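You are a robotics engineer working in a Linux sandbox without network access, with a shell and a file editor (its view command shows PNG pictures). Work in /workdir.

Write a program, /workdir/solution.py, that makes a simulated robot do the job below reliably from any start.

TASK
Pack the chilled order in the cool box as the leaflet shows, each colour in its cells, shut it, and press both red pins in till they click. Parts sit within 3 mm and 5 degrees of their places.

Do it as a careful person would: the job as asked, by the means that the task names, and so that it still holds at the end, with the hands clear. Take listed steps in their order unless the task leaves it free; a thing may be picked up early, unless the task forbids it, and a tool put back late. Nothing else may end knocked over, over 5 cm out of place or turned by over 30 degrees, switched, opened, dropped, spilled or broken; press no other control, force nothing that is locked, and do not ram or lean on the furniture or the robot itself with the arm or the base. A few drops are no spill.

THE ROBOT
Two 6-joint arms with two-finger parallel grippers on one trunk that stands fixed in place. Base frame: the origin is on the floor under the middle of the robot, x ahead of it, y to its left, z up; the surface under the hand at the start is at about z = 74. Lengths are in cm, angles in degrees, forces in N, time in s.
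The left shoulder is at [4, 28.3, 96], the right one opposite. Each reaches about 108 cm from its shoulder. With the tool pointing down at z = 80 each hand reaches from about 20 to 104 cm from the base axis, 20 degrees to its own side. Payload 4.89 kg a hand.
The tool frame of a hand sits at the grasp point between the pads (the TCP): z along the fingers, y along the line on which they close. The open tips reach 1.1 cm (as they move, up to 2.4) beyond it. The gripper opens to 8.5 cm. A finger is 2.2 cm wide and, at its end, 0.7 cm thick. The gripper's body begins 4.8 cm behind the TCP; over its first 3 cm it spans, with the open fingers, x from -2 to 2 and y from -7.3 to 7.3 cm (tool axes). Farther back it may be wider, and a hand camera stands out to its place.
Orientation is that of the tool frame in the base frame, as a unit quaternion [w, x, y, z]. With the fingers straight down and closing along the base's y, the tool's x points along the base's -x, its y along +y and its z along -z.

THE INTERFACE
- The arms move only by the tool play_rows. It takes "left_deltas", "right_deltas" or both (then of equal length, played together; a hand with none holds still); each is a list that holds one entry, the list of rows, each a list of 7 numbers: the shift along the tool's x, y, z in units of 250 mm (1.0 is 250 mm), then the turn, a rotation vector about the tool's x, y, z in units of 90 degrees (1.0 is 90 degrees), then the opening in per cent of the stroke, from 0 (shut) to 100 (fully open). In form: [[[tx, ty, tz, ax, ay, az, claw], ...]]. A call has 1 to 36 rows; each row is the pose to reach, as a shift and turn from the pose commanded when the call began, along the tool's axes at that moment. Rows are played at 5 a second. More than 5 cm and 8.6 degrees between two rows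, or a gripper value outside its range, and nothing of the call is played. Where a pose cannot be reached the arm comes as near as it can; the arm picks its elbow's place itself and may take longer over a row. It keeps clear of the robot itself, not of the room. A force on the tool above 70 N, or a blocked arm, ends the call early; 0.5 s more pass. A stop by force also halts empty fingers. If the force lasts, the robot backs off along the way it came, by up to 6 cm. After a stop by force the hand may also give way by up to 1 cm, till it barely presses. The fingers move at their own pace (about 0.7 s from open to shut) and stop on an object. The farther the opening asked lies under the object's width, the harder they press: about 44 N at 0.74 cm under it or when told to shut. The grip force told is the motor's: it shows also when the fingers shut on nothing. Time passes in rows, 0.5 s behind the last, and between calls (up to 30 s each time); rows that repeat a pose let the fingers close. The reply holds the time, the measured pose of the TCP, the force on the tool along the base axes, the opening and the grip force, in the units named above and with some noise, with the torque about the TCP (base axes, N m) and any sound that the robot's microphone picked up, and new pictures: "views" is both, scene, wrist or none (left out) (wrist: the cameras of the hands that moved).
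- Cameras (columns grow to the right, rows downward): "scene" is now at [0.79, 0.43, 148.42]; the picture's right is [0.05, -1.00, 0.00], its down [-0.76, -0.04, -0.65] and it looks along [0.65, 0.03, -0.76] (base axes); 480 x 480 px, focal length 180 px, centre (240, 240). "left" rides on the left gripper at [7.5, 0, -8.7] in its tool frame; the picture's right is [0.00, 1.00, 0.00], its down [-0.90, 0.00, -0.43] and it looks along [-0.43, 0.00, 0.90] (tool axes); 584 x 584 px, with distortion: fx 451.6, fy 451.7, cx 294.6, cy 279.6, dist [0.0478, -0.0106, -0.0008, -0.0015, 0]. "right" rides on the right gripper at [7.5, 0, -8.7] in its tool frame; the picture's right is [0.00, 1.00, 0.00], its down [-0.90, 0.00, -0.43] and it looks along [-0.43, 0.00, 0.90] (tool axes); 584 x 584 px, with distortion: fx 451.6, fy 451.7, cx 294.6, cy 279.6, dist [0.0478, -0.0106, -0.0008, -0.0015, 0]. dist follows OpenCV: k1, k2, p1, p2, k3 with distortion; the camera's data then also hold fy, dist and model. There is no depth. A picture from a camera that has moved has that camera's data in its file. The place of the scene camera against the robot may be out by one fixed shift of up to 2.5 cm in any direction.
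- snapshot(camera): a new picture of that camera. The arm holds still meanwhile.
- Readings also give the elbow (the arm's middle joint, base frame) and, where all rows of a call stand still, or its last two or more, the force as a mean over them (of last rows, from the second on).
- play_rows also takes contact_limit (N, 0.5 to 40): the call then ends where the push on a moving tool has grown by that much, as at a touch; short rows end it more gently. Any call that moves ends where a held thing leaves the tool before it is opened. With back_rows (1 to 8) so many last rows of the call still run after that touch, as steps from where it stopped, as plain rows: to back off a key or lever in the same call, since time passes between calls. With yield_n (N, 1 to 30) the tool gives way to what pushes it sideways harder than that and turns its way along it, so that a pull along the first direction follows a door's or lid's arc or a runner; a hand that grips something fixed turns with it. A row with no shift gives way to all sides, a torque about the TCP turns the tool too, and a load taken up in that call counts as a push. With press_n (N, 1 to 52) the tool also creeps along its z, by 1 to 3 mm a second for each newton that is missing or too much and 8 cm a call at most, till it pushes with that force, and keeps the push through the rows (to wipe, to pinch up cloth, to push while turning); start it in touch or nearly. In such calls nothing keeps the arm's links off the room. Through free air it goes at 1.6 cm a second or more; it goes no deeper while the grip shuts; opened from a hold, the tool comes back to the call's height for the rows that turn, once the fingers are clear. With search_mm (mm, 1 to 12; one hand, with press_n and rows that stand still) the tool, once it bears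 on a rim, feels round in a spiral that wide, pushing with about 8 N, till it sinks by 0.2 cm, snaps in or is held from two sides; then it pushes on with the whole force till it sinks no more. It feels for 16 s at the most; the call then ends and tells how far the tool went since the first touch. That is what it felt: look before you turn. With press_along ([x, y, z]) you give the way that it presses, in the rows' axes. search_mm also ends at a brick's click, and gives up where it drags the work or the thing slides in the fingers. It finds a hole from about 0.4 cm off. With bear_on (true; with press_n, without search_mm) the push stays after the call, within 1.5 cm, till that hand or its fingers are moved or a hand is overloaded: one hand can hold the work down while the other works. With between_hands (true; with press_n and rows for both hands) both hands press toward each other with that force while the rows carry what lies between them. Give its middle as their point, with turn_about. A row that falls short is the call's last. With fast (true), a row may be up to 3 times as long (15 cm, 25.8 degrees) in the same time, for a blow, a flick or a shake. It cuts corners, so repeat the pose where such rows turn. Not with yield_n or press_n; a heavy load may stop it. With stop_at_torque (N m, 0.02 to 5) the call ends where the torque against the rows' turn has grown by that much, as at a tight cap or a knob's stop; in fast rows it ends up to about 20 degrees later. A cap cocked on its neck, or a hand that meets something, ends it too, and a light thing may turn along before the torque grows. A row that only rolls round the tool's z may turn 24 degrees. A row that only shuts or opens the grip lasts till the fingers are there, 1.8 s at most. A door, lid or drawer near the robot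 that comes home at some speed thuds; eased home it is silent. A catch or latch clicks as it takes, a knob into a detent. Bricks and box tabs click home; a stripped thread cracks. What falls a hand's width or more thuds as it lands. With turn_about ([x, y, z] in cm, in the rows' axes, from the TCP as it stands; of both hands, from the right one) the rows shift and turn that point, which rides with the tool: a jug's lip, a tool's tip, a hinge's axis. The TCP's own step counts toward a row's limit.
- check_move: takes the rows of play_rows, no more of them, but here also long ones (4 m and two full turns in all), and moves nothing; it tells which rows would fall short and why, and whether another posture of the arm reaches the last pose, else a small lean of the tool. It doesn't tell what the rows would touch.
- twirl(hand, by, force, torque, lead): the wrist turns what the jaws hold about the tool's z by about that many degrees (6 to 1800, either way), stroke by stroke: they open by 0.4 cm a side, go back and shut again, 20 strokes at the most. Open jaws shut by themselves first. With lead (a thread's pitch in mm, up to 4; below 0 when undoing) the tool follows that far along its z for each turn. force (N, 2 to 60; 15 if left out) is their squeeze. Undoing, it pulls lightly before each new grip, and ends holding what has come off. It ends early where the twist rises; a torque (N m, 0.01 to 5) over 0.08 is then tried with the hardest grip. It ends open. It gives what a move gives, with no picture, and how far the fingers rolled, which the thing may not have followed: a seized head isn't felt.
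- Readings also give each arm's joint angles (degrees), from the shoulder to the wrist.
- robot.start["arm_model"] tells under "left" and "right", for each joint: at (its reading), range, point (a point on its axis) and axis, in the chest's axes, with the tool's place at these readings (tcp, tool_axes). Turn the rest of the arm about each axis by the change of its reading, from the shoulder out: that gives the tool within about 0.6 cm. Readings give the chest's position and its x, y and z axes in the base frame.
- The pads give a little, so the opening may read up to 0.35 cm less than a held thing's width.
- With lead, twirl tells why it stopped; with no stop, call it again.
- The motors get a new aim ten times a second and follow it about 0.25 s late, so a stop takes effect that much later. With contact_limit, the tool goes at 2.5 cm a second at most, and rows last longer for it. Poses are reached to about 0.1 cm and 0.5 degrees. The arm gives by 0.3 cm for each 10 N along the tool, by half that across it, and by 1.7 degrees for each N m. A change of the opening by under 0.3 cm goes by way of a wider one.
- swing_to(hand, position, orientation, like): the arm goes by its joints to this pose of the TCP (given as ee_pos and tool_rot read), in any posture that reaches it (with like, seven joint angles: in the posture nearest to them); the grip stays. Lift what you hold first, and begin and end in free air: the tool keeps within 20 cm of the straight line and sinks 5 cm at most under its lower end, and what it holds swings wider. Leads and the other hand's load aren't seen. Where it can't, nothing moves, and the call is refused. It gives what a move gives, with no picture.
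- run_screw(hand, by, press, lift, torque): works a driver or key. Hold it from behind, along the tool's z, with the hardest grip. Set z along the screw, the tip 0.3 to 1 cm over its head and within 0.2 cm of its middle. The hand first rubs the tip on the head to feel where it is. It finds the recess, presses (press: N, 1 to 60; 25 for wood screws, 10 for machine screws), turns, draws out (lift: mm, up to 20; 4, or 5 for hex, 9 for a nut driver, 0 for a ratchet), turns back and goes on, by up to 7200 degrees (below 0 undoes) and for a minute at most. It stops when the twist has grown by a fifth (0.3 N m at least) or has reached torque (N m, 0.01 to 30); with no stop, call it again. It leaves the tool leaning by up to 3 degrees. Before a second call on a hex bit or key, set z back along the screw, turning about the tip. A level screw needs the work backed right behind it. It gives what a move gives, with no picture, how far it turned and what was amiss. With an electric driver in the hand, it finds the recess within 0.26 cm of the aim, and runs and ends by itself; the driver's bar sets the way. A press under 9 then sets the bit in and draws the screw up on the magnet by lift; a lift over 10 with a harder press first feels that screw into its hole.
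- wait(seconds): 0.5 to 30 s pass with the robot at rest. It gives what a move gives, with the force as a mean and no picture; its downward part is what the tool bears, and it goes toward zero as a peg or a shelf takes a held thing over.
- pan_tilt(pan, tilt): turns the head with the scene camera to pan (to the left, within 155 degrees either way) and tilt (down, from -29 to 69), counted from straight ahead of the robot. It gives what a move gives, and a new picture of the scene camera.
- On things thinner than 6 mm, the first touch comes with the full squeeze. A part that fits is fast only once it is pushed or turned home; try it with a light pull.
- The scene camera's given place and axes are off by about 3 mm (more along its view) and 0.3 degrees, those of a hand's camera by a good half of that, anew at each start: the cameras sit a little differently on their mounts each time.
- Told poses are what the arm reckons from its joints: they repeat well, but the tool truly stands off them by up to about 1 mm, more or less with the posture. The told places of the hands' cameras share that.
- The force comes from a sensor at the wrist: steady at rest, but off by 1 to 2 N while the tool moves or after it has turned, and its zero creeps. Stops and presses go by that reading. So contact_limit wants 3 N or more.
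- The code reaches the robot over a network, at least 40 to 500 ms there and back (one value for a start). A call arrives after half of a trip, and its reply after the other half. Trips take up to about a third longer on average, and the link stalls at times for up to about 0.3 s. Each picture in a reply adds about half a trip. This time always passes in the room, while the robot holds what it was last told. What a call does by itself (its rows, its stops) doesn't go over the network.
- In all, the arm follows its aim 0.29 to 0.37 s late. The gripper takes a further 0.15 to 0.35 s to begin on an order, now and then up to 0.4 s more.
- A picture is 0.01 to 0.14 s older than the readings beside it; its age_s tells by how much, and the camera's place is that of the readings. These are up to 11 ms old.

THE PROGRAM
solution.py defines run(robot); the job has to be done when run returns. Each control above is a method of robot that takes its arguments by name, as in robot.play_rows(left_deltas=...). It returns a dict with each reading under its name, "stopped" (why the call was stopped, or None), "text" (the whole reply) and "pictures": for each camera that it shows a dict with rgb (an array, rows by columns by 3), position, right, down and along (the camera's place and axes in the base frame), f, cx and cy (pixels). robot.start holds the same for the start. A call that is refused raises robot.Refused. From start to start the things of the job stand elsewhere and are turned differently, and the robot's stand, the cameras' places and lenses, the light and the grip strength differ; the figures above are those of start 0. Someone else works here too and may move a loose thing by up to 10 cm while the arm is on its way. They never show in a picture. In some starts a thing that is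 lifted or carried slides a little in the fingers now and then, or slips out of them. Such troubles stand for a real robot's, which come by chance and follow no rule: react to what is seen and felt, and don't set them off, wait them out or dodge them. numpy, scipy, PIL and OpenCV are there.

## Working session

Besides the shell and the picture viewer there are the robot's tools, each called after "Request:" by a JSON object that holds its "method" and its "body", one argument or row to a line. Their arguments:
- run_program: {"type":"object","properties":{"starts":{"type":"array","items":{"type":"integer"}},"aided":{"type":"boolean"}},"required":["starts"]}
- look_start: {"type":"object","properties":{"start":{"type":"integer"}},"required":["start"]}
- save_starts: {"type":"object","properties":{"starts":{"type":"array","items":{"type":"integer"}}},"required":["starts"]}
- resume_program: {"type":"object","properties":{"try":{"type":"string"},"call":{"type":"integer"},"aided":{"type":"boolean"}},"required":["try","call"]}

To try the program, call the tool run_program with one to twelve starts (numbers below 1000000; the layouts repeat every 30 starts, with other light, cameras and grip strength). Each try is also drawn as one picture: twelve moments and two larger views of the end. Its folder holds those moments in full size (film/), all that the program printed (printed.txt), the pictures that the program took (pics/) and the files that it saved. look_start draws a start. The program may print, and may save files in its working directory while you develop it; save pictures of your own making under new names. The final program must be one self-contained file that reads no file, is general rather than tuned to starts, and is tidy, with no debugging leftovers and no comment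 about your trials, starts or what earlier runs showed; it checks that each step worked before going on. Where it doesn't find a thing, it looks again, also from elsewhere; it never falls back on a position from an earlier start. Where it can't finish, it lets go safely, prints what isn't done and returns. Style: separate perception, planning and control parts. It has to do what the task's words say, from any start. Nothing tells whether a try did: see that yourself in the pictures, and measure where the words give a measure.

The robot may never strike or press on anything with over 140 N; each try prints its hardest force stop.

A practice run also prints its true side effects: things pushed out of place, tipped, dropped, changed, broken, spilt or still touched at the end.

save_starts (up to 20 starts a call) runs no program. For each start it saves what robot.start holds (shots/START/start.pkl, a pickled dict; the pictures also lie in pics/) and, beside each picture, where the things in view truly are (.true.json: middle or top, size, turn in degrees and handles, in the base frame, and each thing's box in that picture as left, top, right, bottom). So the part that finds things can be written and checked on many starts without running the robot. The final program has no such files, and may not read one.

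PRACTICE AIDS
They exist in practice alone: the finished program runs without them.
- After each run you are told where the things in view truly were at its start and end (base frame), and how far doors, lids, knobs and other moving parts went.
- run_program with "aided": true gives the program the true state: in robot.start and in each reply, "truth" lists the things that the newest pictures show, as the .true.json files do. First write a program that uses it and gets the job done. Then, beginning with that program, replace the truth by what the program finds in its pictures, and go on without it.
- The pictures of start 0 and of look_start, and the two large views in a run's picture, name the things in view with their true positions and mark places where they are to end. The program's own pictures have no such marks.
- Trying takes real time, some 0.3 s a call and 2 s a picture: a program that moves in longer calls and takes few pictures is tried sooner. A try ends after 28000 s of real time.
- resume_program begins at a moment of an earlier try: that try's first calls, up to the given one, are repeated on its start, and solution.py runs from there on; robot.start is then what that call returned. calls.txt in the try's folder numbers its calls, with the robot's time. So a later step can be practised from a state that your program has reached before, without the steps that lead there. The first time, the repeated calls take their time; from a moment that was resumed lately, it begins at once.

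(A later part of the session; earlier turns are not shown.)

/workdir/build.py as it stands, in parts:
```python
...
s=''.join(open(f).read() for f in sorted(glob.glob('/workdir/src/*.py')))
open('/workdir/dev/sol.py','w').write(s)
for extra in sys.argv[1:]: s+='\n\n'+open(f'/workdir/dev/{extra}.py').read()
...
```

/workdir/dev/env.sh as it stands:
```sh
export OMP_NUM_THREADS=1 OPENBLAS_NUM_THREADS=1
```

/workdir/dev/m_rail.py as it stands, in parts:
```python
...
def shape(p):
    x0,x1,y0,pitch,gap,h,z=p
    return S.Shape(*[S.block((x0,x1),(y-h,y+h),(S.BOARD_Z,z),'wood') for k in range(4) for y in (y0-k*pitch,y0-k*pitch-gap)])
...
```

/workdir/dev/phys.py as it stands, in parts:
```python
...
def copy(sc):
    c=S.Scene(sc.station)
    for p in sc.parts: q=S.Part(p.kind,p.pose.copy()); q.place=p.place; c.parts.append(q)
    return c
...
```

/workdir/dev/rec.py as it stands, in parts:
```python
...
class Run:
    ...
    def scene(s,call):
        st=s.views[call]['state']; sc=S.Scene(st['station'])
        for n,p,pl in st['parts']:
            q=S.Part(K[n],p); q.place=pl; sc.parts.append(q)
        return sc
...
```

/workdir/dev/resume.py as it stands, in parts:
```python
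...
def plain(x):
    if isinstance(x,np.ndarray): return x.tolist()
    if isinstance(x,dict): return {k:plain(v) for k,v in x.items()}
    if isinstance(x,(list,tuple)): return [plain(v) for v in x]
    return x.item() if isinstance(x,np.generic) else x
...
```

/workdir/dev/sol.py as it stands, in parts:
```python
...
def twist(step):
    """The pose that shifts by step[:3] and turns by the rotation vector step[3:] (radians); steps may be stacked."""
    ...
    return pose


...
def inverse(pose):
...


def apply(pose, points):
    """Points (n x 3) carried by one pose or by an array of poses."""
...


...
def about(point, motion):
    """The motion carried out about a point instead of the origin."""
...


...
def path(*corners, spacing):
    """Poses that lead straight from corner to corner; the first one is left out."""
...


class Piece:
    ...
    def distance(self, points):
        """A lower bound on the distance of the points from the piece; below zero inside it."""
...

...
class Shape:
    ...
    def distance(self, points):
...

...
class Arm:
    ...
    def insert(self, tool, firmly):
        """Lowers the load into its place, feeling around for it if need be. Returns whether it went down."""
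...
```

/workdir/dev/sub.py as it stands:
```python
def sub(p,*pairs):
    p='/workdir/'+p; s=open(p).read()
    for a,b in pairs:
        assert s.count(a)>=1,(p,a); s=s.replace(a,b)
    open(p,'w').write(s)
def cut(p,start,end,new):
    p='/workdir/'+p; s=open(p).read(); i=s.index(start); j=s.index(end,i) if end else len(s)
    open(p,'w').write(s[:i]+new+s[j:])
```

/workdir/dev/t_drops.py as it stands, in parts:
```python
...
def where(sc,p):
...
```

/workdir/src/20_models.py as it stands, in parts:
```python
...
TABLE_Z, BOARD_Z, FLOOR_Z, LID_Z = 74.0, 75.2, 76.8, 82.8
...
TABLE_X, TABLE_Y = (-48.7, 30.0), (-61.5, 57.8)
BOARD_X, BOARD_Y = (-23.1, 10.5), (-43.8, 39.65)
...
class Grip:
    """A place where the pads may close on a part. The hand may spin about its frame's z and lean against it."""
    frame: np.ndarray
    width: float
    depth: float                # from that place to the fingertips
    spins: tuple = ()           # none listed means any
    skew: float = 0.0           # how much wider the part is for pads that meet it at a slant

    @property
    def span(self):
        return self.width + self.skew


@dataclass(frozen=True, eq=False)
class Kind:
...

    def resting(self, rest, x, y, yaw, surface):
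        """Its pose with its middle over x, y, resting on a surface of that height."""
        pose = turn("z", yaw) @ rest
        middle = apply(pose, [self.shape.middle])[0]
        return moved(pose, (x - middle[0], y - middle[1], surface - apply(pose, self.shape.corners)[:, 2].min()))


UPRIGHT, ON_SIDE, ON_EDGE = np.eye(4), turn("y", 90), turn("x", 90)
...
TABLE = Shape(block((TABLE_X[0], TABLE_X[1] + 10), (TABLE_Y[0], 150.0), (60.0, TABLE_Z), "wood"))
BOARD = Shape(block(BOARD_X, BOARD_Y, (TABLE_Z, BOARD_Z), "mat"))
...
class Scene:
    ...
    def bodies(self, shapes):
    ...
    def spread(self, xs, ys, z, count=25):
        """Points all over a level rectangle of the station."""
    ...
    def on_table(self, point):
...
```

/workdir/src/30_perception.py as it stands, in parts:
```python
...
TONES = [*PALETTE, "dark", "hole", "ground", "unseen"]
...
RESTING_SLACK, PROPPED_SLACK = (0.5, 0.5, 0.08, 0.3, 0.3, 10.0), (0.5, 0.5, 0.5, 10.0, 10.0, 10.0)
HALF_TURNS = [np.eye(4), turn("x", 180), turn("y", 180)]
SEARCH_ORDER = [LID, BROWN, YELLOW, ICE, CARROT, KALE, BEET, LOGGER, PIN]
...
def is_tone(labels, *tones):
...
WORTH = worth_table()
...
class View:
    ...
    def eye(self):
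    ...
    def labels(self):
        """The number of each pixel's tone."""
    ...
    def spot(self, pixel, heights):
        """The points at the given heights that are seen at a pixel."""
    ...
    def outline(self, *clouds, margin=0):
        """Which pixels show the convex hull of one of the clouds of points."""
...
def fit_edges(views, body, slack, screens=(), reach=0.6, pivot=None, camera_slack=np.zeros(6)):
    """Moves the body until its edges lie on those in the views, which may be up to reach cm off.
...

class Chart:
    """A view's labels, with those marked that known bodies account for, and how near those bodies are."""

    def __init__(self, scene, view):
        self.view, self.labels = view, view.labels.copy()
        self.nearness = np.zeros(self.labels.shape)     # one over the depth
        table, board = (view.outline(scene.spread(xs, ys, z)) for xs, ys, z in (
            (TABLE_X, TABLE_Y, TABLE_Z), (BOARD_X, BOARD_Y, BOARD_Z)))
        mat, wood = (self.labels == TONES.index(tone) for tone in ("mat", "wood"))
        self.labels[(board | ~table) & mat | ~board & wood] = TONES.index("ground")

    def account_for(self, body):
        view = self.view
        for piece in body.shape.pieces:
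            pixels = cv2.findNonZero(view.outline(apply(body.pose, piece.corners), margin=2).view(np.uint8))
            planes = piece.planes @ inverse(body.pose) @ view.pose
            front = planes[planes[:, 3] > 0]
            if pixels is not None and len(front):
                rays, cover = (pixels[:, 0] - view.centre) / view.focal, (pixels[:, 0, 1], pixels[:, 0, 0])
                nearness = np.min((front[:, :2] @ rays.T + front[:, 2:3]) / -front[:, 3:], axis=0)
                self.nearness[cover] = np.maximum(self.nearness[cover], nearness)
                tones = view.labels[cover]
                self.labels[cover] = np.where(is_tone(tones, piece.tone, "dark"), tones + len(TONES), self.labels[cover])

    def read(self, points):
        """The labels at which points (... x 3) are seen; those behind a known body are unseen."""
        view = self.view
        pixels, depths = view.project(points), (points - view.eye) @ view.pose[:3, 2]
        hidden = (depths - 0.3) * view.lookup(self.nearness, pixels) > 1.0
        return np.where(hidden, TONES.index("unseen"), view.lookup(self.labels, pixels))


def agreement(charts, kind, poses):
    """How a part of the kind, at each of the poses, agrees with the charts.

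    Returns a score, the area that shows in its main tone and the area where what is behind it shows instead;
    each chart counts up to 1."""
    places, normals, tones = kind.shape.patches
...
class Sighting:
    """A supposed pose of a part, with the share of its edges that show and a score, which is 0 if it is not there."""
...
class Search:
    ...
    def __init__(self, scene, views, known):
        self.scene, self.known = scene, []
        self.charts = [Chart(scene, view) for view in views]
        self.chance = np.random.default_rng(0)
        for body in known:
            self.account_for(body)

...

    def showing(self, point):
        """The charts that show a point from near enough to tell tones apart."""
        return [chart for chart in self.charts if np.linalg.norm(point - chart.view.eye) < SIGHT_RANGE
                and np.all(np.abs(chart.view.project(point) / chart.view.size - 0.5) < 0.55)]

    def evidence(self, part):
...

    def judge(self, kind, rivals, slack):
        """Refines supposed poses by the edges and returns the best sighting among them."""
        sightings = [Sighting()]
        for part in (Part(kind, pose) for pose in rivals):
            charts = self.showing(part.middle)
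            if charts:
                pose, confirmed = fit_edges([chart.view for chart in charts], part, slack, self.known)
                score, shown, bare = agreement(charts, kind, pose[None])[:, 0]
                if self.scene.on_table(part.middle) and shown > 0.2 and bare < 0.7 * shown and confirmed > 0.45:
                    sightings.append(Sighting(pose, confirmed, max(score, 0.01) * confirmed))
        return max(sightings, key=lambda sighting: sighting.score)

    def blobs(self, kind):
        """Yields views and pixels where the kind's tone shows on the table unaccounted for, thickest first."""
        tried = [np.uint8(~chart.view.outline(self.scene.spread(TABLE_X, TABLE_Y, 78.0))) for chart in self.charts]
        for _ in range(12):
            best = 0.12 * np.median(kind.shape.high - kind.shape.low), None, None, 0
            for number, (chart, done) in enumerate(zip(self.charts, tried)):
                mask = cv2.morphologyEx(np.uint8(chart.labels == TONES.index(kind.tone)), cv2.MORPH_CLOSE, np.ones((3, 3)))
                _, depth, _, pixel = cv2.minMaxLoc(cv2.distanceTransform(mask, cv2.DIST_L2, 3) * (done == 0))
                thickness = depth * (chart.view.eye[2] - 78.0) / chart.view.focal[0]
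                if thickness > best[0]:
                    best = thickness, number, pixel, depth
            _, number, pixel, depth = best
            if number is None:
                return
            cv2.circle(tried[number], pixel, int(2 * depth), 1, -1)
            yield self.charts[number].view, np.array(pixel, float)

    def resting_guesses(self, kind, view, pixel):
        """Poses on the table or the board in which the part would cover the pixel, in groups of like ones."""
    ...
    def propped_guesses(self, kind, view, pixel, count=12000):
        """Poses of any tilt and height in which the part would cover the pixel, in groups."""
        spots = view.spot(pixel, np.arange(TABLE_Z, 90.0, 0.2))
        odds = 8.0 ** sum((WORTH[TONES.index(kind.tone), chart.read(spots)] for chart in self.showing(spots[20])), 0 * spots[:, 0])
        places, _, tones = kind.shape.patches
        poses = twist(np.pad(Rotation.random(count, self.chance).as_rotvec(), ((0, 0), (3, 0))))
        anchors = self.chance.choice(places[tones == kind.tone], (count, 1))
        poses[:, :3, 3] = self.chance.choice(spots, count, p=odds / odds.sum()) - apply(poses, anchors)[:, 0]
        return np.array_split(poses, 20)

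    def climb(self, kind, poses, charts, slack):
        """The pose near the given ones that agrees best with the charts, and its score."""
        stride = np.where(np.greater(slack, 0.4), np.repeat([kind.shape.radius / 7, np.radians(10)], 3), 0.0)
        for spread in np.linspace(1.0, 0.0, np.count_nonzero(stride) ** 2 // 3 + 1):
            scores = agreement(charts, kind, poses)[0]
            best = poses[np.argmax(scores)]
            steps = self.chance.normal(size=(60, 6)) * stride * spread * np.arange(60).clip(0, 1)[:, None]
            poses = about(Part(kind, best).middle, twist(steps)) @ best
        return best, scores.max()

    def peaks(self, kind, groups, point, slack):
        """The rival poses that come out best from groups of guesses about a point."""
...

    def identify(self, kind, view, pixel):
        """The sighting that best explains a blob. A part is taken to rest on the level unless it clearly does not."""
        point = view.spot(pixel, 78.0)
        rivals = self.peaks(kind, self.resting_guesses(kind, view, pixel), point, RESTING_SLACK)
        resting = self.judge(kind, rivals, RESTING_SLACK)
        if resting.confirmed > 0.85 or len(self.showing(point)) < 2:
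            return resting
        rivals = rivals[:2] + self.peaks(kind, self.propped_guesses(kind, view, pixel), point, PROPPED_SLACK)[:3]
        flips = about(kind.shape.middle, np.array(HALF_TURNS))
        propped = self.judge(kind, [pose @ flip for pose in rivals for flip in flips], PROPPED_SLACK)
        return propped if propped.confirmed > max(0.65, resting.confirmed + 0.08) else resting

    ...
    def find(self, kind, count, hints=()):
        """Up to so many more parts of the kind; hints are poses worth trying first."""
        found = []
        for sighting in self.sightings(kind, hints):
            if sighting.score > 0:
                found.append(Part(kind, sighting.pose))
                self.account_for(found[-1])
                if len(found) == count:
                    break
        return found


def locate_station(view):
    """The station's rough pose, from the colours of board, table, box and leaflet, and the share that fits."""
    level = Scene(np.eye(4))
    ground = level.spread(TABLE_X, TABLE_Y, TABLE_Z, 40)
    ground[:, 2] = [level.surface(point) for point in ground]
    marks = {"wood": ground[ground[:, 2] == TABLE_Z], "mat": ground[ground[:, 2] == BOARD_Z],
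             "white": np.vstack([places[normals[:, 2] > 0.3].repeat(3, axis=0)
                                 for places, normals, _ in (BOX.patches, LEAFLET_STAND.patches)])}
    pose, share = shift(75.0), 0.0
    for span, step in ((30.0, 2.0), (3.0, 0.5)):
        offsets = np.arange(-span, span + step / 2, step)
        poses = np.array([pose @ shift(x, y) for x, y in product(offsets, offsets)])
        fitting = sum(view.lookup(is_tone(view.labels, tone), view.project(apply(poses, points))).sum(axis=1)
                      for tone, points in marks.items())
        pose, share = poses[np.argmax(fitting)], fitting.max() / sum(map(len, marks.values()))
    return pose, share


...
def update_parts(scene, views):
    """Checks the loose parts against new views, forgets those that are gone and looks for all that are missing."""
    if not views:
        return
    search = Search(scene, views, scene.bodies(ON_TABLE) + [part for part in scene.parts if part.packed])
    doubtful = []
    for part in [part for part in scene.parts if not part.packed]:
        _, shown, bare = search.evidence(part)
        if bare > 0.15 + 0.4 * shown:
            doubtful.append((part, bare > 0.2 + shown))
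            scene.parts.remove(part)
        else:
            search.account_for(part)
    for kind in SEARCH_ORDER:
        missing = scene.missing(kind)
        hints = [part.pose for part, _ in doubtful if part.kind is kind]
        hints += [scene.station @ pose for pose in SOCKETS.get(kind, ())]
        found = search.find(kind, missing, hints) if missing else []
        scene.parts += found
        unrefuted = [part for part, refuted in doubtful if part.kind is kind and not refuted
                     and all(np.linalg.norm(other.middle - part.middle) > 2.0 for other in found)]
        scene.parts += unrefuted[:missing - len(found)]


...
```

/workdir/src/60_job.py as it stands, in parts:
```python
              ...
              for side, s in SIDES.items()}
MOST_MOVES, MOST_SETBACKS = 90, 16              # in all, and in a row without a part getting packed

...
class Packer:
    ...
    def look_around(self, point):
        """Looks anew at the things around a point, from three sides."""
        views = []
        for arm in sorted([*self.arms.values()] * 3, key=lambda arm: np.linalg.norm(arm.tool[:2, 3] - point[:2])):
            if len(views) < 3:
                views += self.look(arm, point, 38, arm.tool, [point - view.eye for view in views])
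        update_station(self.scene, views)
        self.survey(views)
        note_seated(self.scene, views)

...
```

View /tmp/x.png

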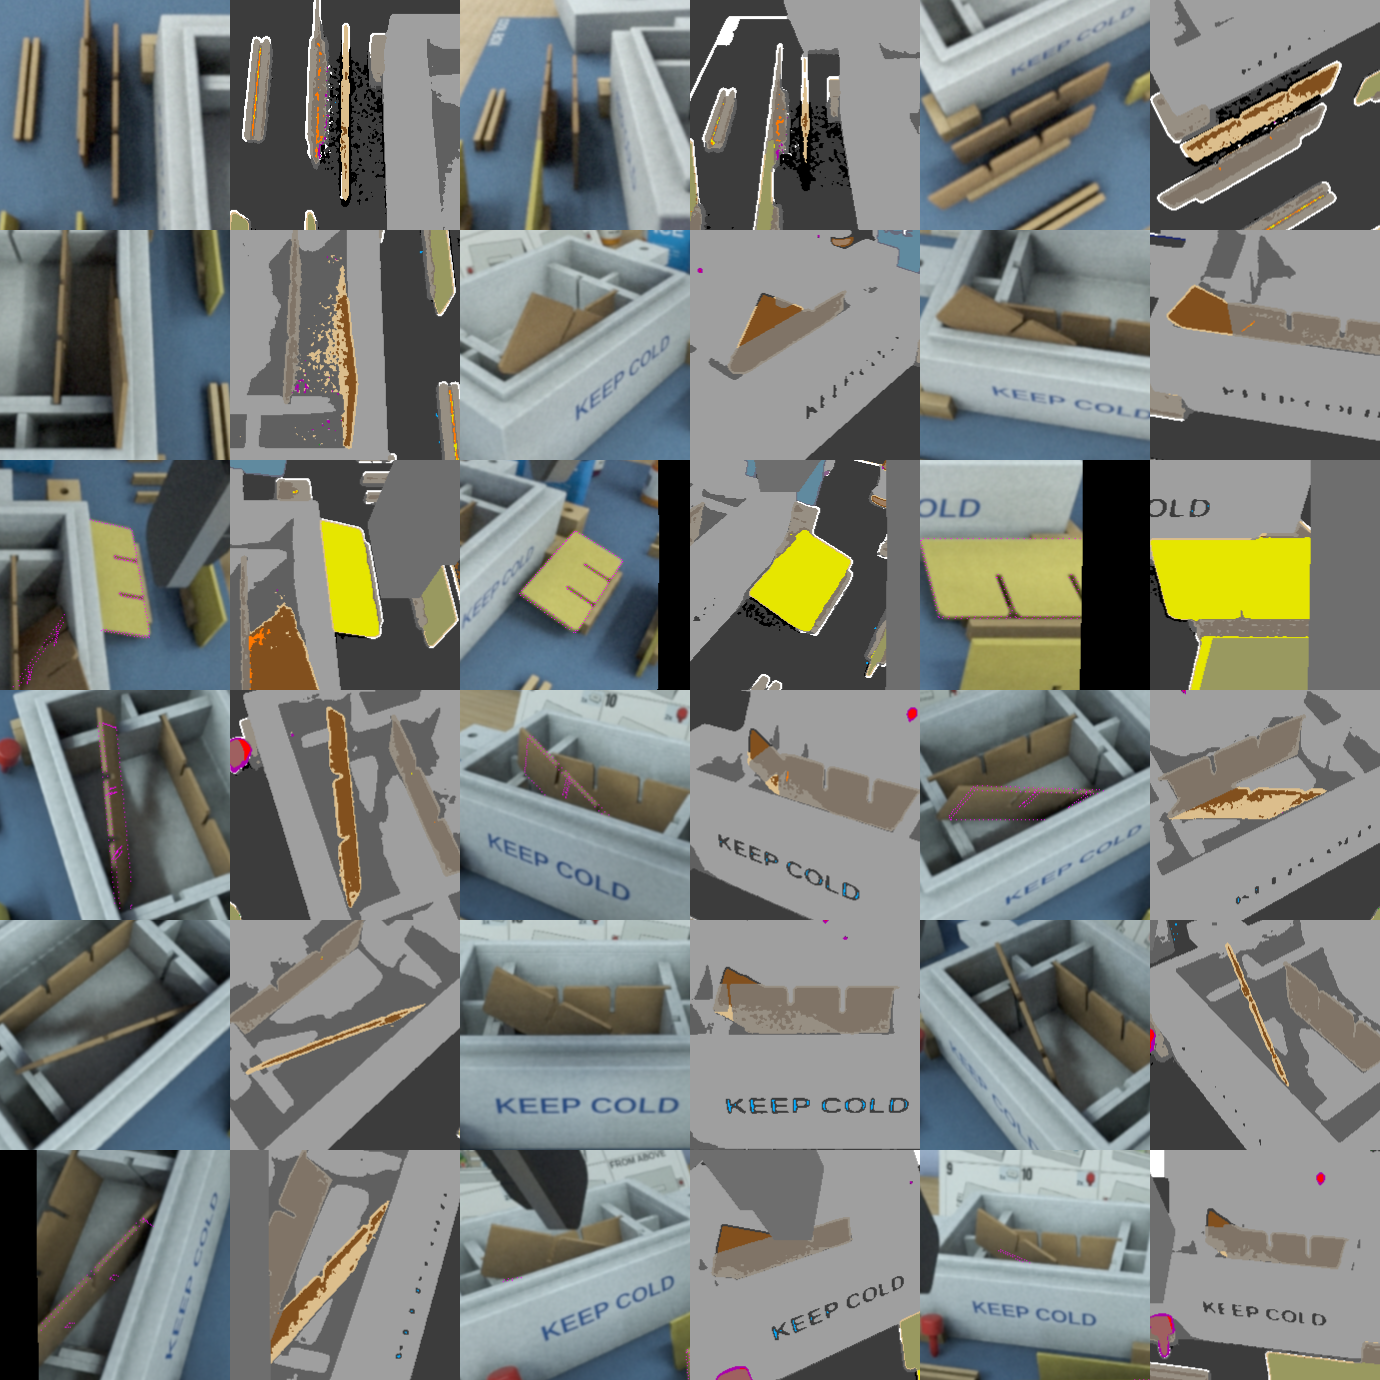

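```bash
cd /workdir && . dev/env.sh && cat > /tmp/e.py <<'E'
import sys; sys.path.insert(0,'/workdir/dev')
from sub import *
P='src/30_perception.py'
cut(P,'class Chart:','    def read(self, points):','''class Chart:
    """A view's labels, with those marked that known bodies account for, and how near those bodies are."""

    def __init__(self, scene, view):
        self.view, self.plain = view, view.labels.copy()
        table, board = (view.outline(scene.spread(xs, ys, z)) for xs, ys, z in (
            (TABLE_X, TABLE_Y, TABLE_Z), (BOARD_X, BOARD_Y, BOARD_Z)))
        mat, wood = (self.plain == TONES.index(tone) for tone in ("mat", "wood"))
        self.plain[(board | ~table) & mat | ~board & wood] = TONES.index("ground")
        self.labels = self.plain
        self.nearness = np.zeros(self.plain.shape)      # one over the depth
        self.expected = np.full_like(self.plain, TONES.index("ground"))

    def draw(self, piece, pose):
        view = self.view
        pixels = cv2.findNonZero(view.outline(apply(pose, piece.corners)).view(np.uint8))
        planes = piece.planes @ inverse(pose) @ view.pose
        front = planes[planes[:, 3] > 0]
        if pixels is not None and len(front):
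            pixels = pixels.reshape(-1, 2)
            rays = (pixels - view.centre) / view.focal
            nearness = np.min((front[:, :2] @ rays.T + front[:, 2:3]) / -front[:, 3:], axis=0)
            nearer = nearness > self.nearness[pixels[:, 1], pixels[:, 0]]
            columns, rows = pixels[nearer].T
            self.nearness[rows, columns], self.expected[rows, columns] = nearness[nearer], TONES.index(piece.tone)

    def account_for(self, bodies):
        for body in bodies:
            for piece in body.shape.pieces:
                self.draw(piece, body.pose)
        known = np.zeros(self.plain.shape, bool)
        for number in set(np.unique(self.expected)) - {TONES.index("ground")}:
            cover = cv2.dilate(np.uint8(self.expected == number), np.ones((5, 5))) > 0
            known |= cover & is_tone(self.view.labels, TONES[number], "dark")
        self.labels = np.where(known, self.view.labels + len(TONES), self.plain)

''')
cut(P,'        for body in known:\n            self.account_for(body)','    def showing(','''        self.account_for(known)

    def account_for(self, bodies):
        self.known += bodies
        for chart in self.charts:
            chart.account_for(bodies)

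''')
cut(P,'    def judge(','    def blobs(','''    def intrusion(self, kind, poses):
        """The share of a part's surface, but for its underside, that would lie inside other things at each pose."""
        places, normals, _ = kind.shape.patches
        points = apply(poses, (places - 0.1 * normals)[normals[:, 2] > -0.9][:50]).reshape(-1, 3)
        low, high = points.min(axis=0), points.max(axis=0)
        inside = np.zeros(len(points), bool)
        for body in self.known + self.scene.bodies([TABLE, BOARD]):
            if np.all((body.middle + body.shape.radius > low) & (body.middle - body.shape.radius < high)):
                inside |= body.distance(points, far=0.0) < -0.15
        return inside.reshape(len(poses), -1).mean(axis=1)

    def judge(self, kind, rivals, slack):
        """Refines supposed poses by the edges and returns the best sighting among them."""
        sightings = [Sighting()]
        for part in (Part(kind, pose) for pose in rivals):
            charts = self.showing(part.middle)
            if charts and self.scene.on_table(part.middle):
                pose, confirmed = fit_edges([chart.view for chart in charts], part, slack, self.known)
                score, shown, bare = agreement(charts, kind, pose[None])[:, 0]
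                if shown > 0.2 and bare < 0.7 * shown and confirmed > 0.45 and self.intrusion(kind, pose[None])[0] < 0.1:
                    sightings.append(Sighting(pose, confirmed, max(score, 0.01) * confirmed ** 2))
        return max(sightings, key=lambda sighting: sighting.score)

''')
sub(P,('self.account_for(found[-1])','self.account_for(found[-1:])'),('search.account_for(part)','search.account_for([part])'),
('np.uint8(chart.labels == TONES.index(kind.tone))','np.uint8(WORTH[TONES.index(kind.tone)] == 1.0)[chart.labels]'),
('best = 0.12 * np.median(kind.shape.high - kind.shape.low), None','best = 0.1 * min(kind.shape.high - kind.shape.low) + 0.15, None'),
('            scores = agreement(charts, kind, poses)[0]\n','            scores = agreement(charts, kind, poses)[0] - self.intrusion(kind, poses) * len(charts)\n'))
cut(P,'    def identify(','def locate_station','''    def polish(self, kind, rivals):
        """The best sighting near rival poses of a propped part, which are also tried turned over and slid along."""
        flips = about(kind.shape.middle, np.array(HALF_TURNS))
        best = self.judge(kind, [pose @ flip for pose in rivals for flip in flips], PROPPED_SLACK)
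        for _ in range(3):
            if not 0.0 < best.confirmed < SURE:
                break
            nudges = about(kind.shape.middle, twist(NUDGES * np.repeat([kind.shape.radius / 8, np.radians(8)], 3)))
            rival = self.judge(kind, best.pose @ np.vstack([flips, nudges]), PROPPED_SLACK)
            if rival.score < 1.02 * best.score:
                break
            best = rival
        return best

    def identify(self, kind, view, pixel):
        """The sighting that best explains a blob. A part is taken to rest on the level unless it clearly does not."""
        point = view.spot(pixel, 78.0)
        rivals = self.peaks(kind, self.resting_guesses(kind, view, pixel), point, RESTING_SLACK)
        resting = self.judge(kind, rivals, RESTING_SLACK)
        if resting.confirmed > SURE or len(self.showing(point)) < 2:
            return resting
        rivals = rivals[:2] + self.peaks(kind, self.propped_guesses(kind, view, pixel), point, PROPPED_SLACK)[:3]
        propped = self.polish(kind, rivals)
        return propped if propped.confirmed > 0.6 and propped.score > 1.25 * resting.score else resting

    def sightings(self, kind, hints):
        """Yields what is seen at the hinted poses and at the blobs of the kind's tone; the doubtful ones come last."""
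        for pose in hints:
            sighting = self.judge(kind, [pose], RESTING_SLACK)
            if sighting.confirmed > 0.75:
                yield sighting
        doubtful = []
        for view, pixel in self.blobs(kind):
            sighting = self.identify(kind, view, pixel)
            if sighting.confirmed > 0.75:
                yield sighting
            elif sighting.score > 0:
                doubtful.append(sighting)
        for sighting in sorted(doubtful, key=lambda sighting: -sighting.score):
            if self.evidence(Part(kind, sighting.pose))[1] > 0.2:
                yield sighting

    def find(self, kind, count, hints=()):
        """Up to so many more parts of the kind; hints are poses worth trying first."""
        found = []
        for sighting in islice(self.sightings(kind, hints), count):
            found.append(Part(kind, sighting.pose))
            self.account_for(found[-1:])
        return found


''')
sub(P,('HALF_TURNS = [','SURE = 0.85                 # the share of confirmed edges that leaves no doubt about a pose\nNUDGES = np.vstack([np.eye(6), -np.eye(6)])\nHALF_TURNS = ['))
E
python3 /tmp/e.py; python3 build.py; time python3 dev/t_see.py real; time python3 dev/t_see.py lid:2 3 213 554 480 303
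```

```text
(start5.177, brown strip, real, flip, ([-5.8, 3. , 82.6]), 37, (([-5.9, 2.9, 82.5]), 144))
(start5.197, brown strip, real, flip, ([-5.8, 3. , 82.6]), 37, (([-5.8, 2.9, 82.5]), 143))
(start5.206, brown strip, real, wrong, ([-5.8, 3. , 82.6]), 36, (([-5.9, 6.3, 85. ]), 37))
(start5.247, brown strip, real, flip, ([-5.1, 2.6, 82. ]), 48, (([-5.2, 2.6, 82. ]), 132))
(start8.305, brown strip, real, flip, ([-3.8, 0.8, 81.7]), 28, (([-3.8, 0.7, 81.7]), 152))
(start8.314, brown strip, real, flip, ([-3.8, 0.8, 81.7]), 28, (([-3.9, 0.7, 81.7]), 152))
(start11.221, brown strip, real, wrong, ([-35.3, 16.6, 74.1]), 90, (([-35.7, 16.7, 75.4]), 92))
brown strip {'ok': 40, 'flip': 5, 'wrong': 2} 7.0s
yellow strip {'ok': 28} 11.2s
(145, lid, out-askew, wrong, ([ 1.5, 17.9, 84.8]), 27, (([ 1.2, 17. , 83. ]), 153))
(397, lid, out-askew, none, ([-4.3, 25.1, 82.3]), 29, None)
brown strip {'ok': 3} 6.2s
ice block {'ok': 1} 2.5s
lid {'ok': 10, 'wrong': 1, 'none': 1} 10.5s
pin {'ok': 1} 2.5s
real	3m20.376s
user	6m12.650s
sys	0m14.066s

real	1m16.188s
user	2m26.307s
sys	0m3.598s
```

```bash
cd /workdir && . dev/env.sh && python3 dev/t_dbg.py start5.177 start5.206 start11.221 145 397 | sed 's/array//g; s/  */ /g' | cut -c1-150 | head -70
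```

```text
start5.177 [('brown strip', ([-5.8, 3. , 82.6]), 37)]
 blob brown strip [-0. 9. 78.]
 judge 0 rest
 judge 9 prop at [-5.9 2.9 82.5] t143 q0.82 s0.44 [0.66 0.69 0.03]
 judge 15 prop at [-5.9 2.9 82.5] t143 q0.82 s0.44 [0.66 0.69 0.03]
start5.206 [('yellow strip', ([-11.5, -7.9, 77.2]), 73), ('brown strip', ([-5.8, 3. , 82.6]), 36), ('yellow strip', ([-18.6, -8.1, 76.5]), 90)]
 blob brown strip [ 8. 2. 78.]
 judge 0 rest
 judge 9 prop at [-5.4 6.4 84.9] t43 q0.48 s0.17 [0.71 0.73 0.02]
 judge 15 prop at [-5.8 6.3 85.1] t38 q0.65 s0.30 [0.69 0.72 0.03]
 judge 15 prop at [-5.9 6.3 85. ] t37 q0.70 s0.31 [0.63 0.71 0.07]
 judge 15 prop at [-6. 6.3 85. ] t36 q0.74 s0.31 [0.56 0.68 0.12]
 blob brown strip [-4. 6. 78.]
 judge 0 rest
 judge 9 prop at [-5.7 6.3 84.9] t34 q0.61 s0.17 [0.44 0.64 0.2 ]
 judge 15 prop at [-6.1 6.3 85. ] t36 q0.73 s0.29 [0.55 0.67 0.13]
 judge 15 prop at [-5.9 6.3 85. ] t37 q0.72 s0.32 [0.61 0.7 0.09]
 judge 15 prop at [-6.1 6.3 85. ] t36 q0.73 s0.30 [0.56 0.66 0.1 ]
 blob brown strip [-4. 4. 78.]
 judge 0 rest
 judge 9 prop
 blob brown strip [ 1. 10. 78.]
 judge 0 rest
 judge 9 prop at [-6.3 5.9 84.9] t46 q0.49 s0.10 [0.43 0.58 0.16]
 judge 15 prop at [-6.5 6.1 85.1] t46 q0.53 s0.12 [0.42 0.55 0.12]
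 judge 15 prop at [-6.6 6.1 85.1] t45 q0.50 s0.11 [0.44 0.55 0.11]
 blob brown strip [-4. 3. 78.]
 judge 0 rest
 judge 9 prop at [-5.8 3.9 83.3] t143 q0.61 s0.19 [0.49 0.58 0.09]
 judge 15 prop at [-5.8 4.5 83.7] t143 q0.70 s0.27 [0.55 0.61 0.06]
 judge 15 prop at [-5.8 3.6 83.1] t142 q0.69 s0.23 [0.49 0.61 0.12]
 blob brown strip [ 10. -22. 78.]
 judge 12 prop
 blob brown strip [-4. 2. 78.]
 judge 0 rest
 judge 9 prop at [-5.9 5. 84. ] t36 q0.58 s0.22 [0.66 0.73 0.07]
 judge 15 prop at [-6. 5. 84.1] t143 q0.70 s0.22 [0.44 0.59 0.15]
 blob brown strip [ 12. -25. 78.]
 judge 5 rest
 judge 15 prop
 blob brown strip [-25. -2. 78.]
 judge 0 rest
 judge 6 prop
 blob brown strip [-24. -25. 78.]
 judge 0 rest
 judge 0 prop
 blob brown strip [-4. 1. 78.]
 judge 0 rest
 judge 9 prop at [-5.7 4.1 83.4] t142 q0.59 s0.20 [0.59 0.63 0.04]
 judge 15 prop at [-5.8 4.1 83.4] t142 q0.69 s0.24 [0.5 0.63 0.12]
 judge 15 prop at [-5.9 3.3 82.8] t143 q0.78 s0.24 [0.39 0.52 0.14]
 blob brown strip [-24. -0. 78.]
 judge 0 rest
 judge 6 prop
 blob yellow strip [-18. -4. 78.]
 judge 6 rest
 judge 15 prop at [-18.6 -8. 76.5] t90 q0.93 s3.92 [4.51 4.53 0. ]
 blob yellow strip [-12. -4. 78.]
 judge 4 rest
 judge 15 prop at [-11.5 -7.9 77.2] t73 q0.96 s4.59 [4.99 5. 0. ]
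start11.221 [('yellow strip', ([-14.2, -8. , 77.7]), 5), ('brown strip', ([-35.3, 16.6, 74.1]), 90)]
 blob brown strip [-40. 19. 78.]
 judge 5 rest at [-35.4 16.6 74.3] t90 q0.65 s1.69 [3.96 4.3 0.34]
 judge 15 prop at [-35.7 16.7 75.4] t92 q0.87 s3.20 [4.18 4.68 0.5 ]
145 [('lid', ([ 1.5, 17.9, 84.8]), 27)]
 blob lid [-2. 22. 78.]
 judge 5 rest
 judge 15 prop
 blob lid [-4. 23. 78.]
 judge 5 rest
```

View /tmp/x.png

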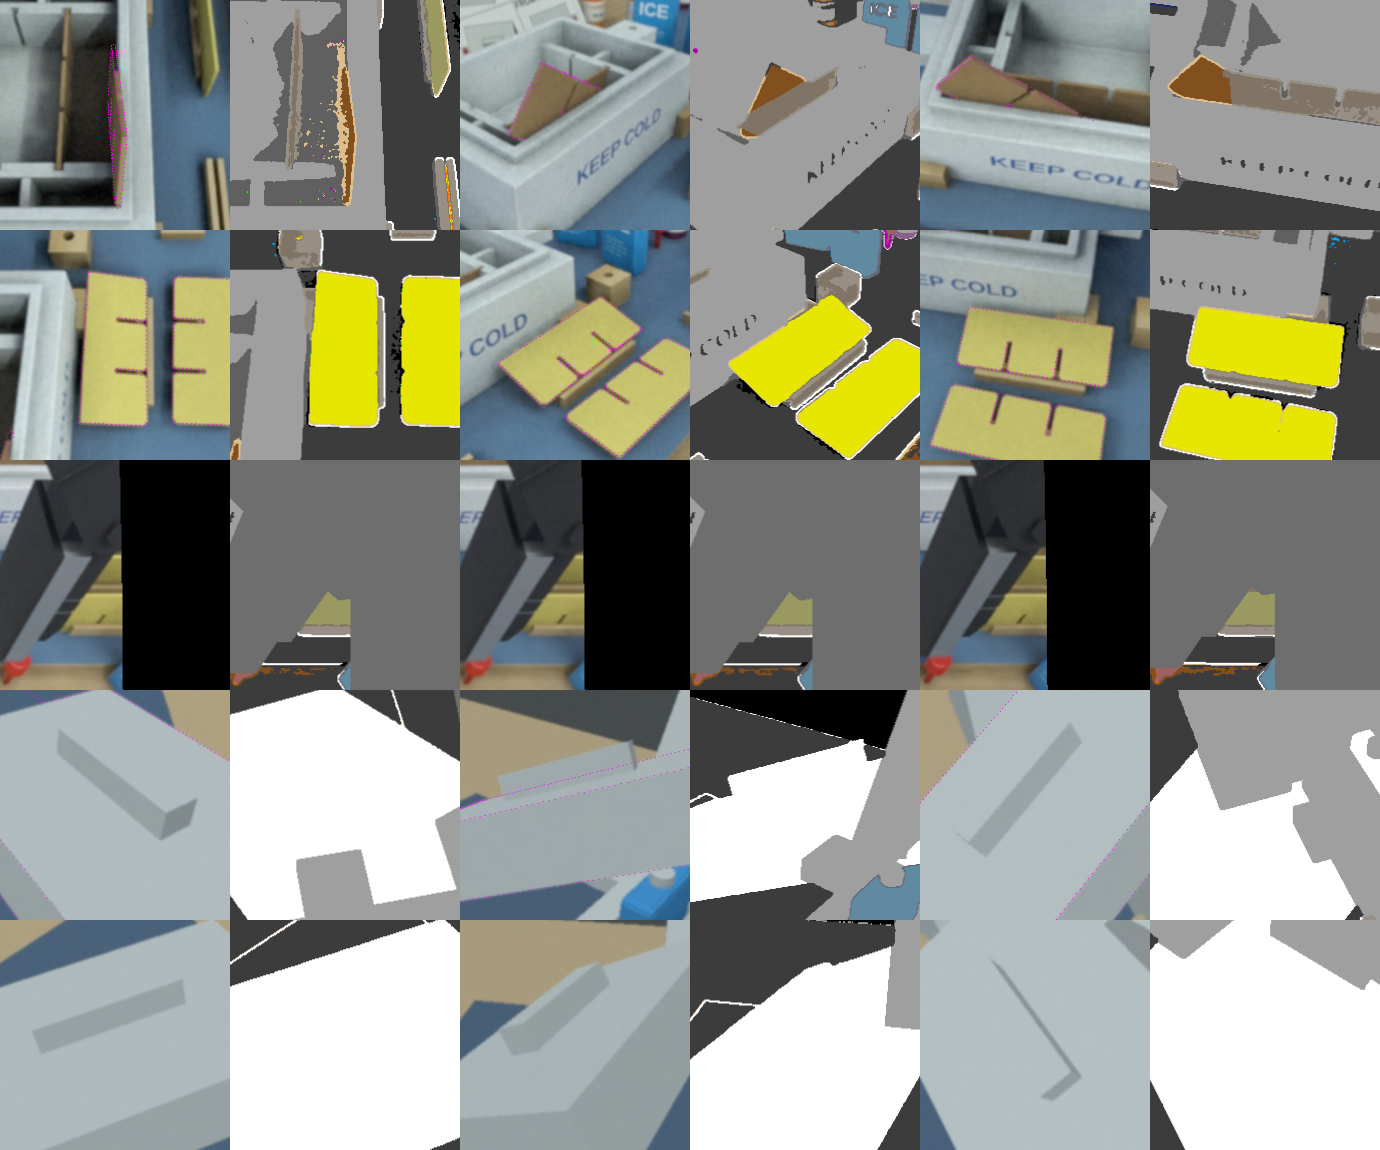

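```bash
cd /workdir && . dev/env.sh && cat > /tmp/e.py <<'E'
import sys; sys.path.insert(0,'/workdir/dev')
from sub import *
P='src/30_perception.py'
sub(P,('''        poses = twist(np.pad(Rotation.random(count, self.chance).as_rotvec(), ((0, 0), (3, 0))))
''','''        turns = Rotation.random(count, self.chance).as_rotvec() * (1.0 if kind.tumbles else (0.3, 0.3, 1.0))
        poses = twist(np.pad(turns, ((0, 0), (3, 0))))
'''),('flips = about(kind.shape.middle, np.array(HALF_TURNS))','flips = about(kind.shape.middle, np.array(HALF_TURNS if kind.tumbles else [UPRIGHT]))'),
('''        odds = 8.0 ** sum((WORTH[TONES.index(kind.tone), chart.read(spots)] for chart in self.showing(spots[20])), 0 * spots[:, 0])
''','''        odds = np.ones(len(spots))
        for chart in self.showing(spots[20]):
            odds *= 8.0 ** WORTH[TONES.index(kind.tone), chart.read(spots)]
'''))
sub('src/20_models.py',('''    def resting(self, rest''','''    @property
    def tumbles(self):
        """Whether it may fall over."""
        return len(self.rests) > 1

    def resting(self, rest'''))
sub('src/60_job.py',('from three sides.','from several sides.'),('[*self.arms.values()] * 3','[*self.arms.values()] * CLOSE_LOOKS'),('if len(views) < 3:','if len(views) < CLOSE_LOOKS:'),
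('MOST_MOVES, MOST_SETBACKS =','CLOSE_LOOKS = 5                                 # at a spot where something went wrong\nMOST_MOVES, MOST_SETBACKS ='))
E
python3 /tmp/e.py; python3 build.py; time python3 dev/t_see.py lid; cd dev; time (python3 t_find.py 0 2 4 6 8 10 12 14 16 18 > /tmp/f0.txt 2>&1 & python3 t_find.py 1 3 5 7 9 11 13 15 17 19 >/tmp/f1.txt 2>&1; wait); cat /tmp/f0.txt /tmp/f1.txt | sed 's/  */ /g' | cut -c1-150
```

```text
(98, lid, out-askew, none, ([-6.7, 20.9, 84.2]), 27, None)
(145, lid, out-askew, none, ([ 1.5, 17.9, 84.8]), 27, None)
(196, lid, box-askew, none, ([-0.1, 1.8, 88. ]), 8, None)
(296, lid, out-askew, none, ([-2.3, 19.9, 84.3]), 24, None)
(347, lid, box-askew, none, ([ 0. , 5.5, 87.8]), 9, None)
(397, lid, out-askew, none, ([-4.3, 25.1, 82.3]), 29, None)
(496, lid, out-askew, none, ([ 0.9, 25.1, 83. ]), 17, None)
(543, lid, box-askew, none, ([-0.2, 5. , 87.4]), 6, None)
lid {'ok': 16, 'none': 8} 10.4s
Still running in the background as job /tmp/bash_jobs.1000/7b4a52047ba7 (pid 9839).
real	2m14.604s
user	4m3.351s
sys	0m6.689s
```

```bash
cd /workdir; cat /tmp/bash_jobs.1000/7b4a52047ba7/rc 2>/dev/null; echo ---; cat /tmp/f0.txt; echo ---; cat /tmp/f1.txt; wc -l src/*.py; ps aux | grep python | head
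```

```text
---
---
1 t30 mean [ 0.03  0.04 -0.02] sd [0.04 0.03 0.04] pins []
3 t173 mean [-0.08 -0.08 -0.04] sd [0.05 0.05 0.03] pins []
5 t317 mean [-0.03  0.02 -0.04] sd [0.05 0.05 0.04] pins []
7 t50 mean [ 0.02 -0.   -0.  ] sd [0.05 0.02 0.02] pins [(90, np.float64(76.22))]
9 MISSING brown strip
9 OFF brown grid strip [60.3, 20.5, 77.7] 0 [ 5.02  0.03 -0.04] 0
9 t340 mean [ 0.35  0.02 -0.03] sd [1.2  0.06 0.04] pins []
11 t10 mean [ 0.01  0.04 -0.05] sd [0.02 0.02 0.03] pins []
13 t12 mean [ 0.    0.1  -0.03] sd [0.03 0.04 0.03] pins []
15 t91 mean [-0.    0.02  0.02] sd [0.03 0.06 0.03] pins []
17 t115 mean [-0.05  0.16 -0.09] sd [0.03 0.03 0.06] pins []
19 t11 mean [ 0.06  0.09 -0.01] sd [0.02 0.02 0.03] pins []
   261 src/10_geometry.py
   367 src/20_models.py
   588 src/30_perception.py
   596 src/40_planning.py
   155 src/50_control.py
   374 src/60_job.py
  2341 total
agent     9988  0.0  0.0   4320  2664 ?        S    08:09   0:00 grep python
```

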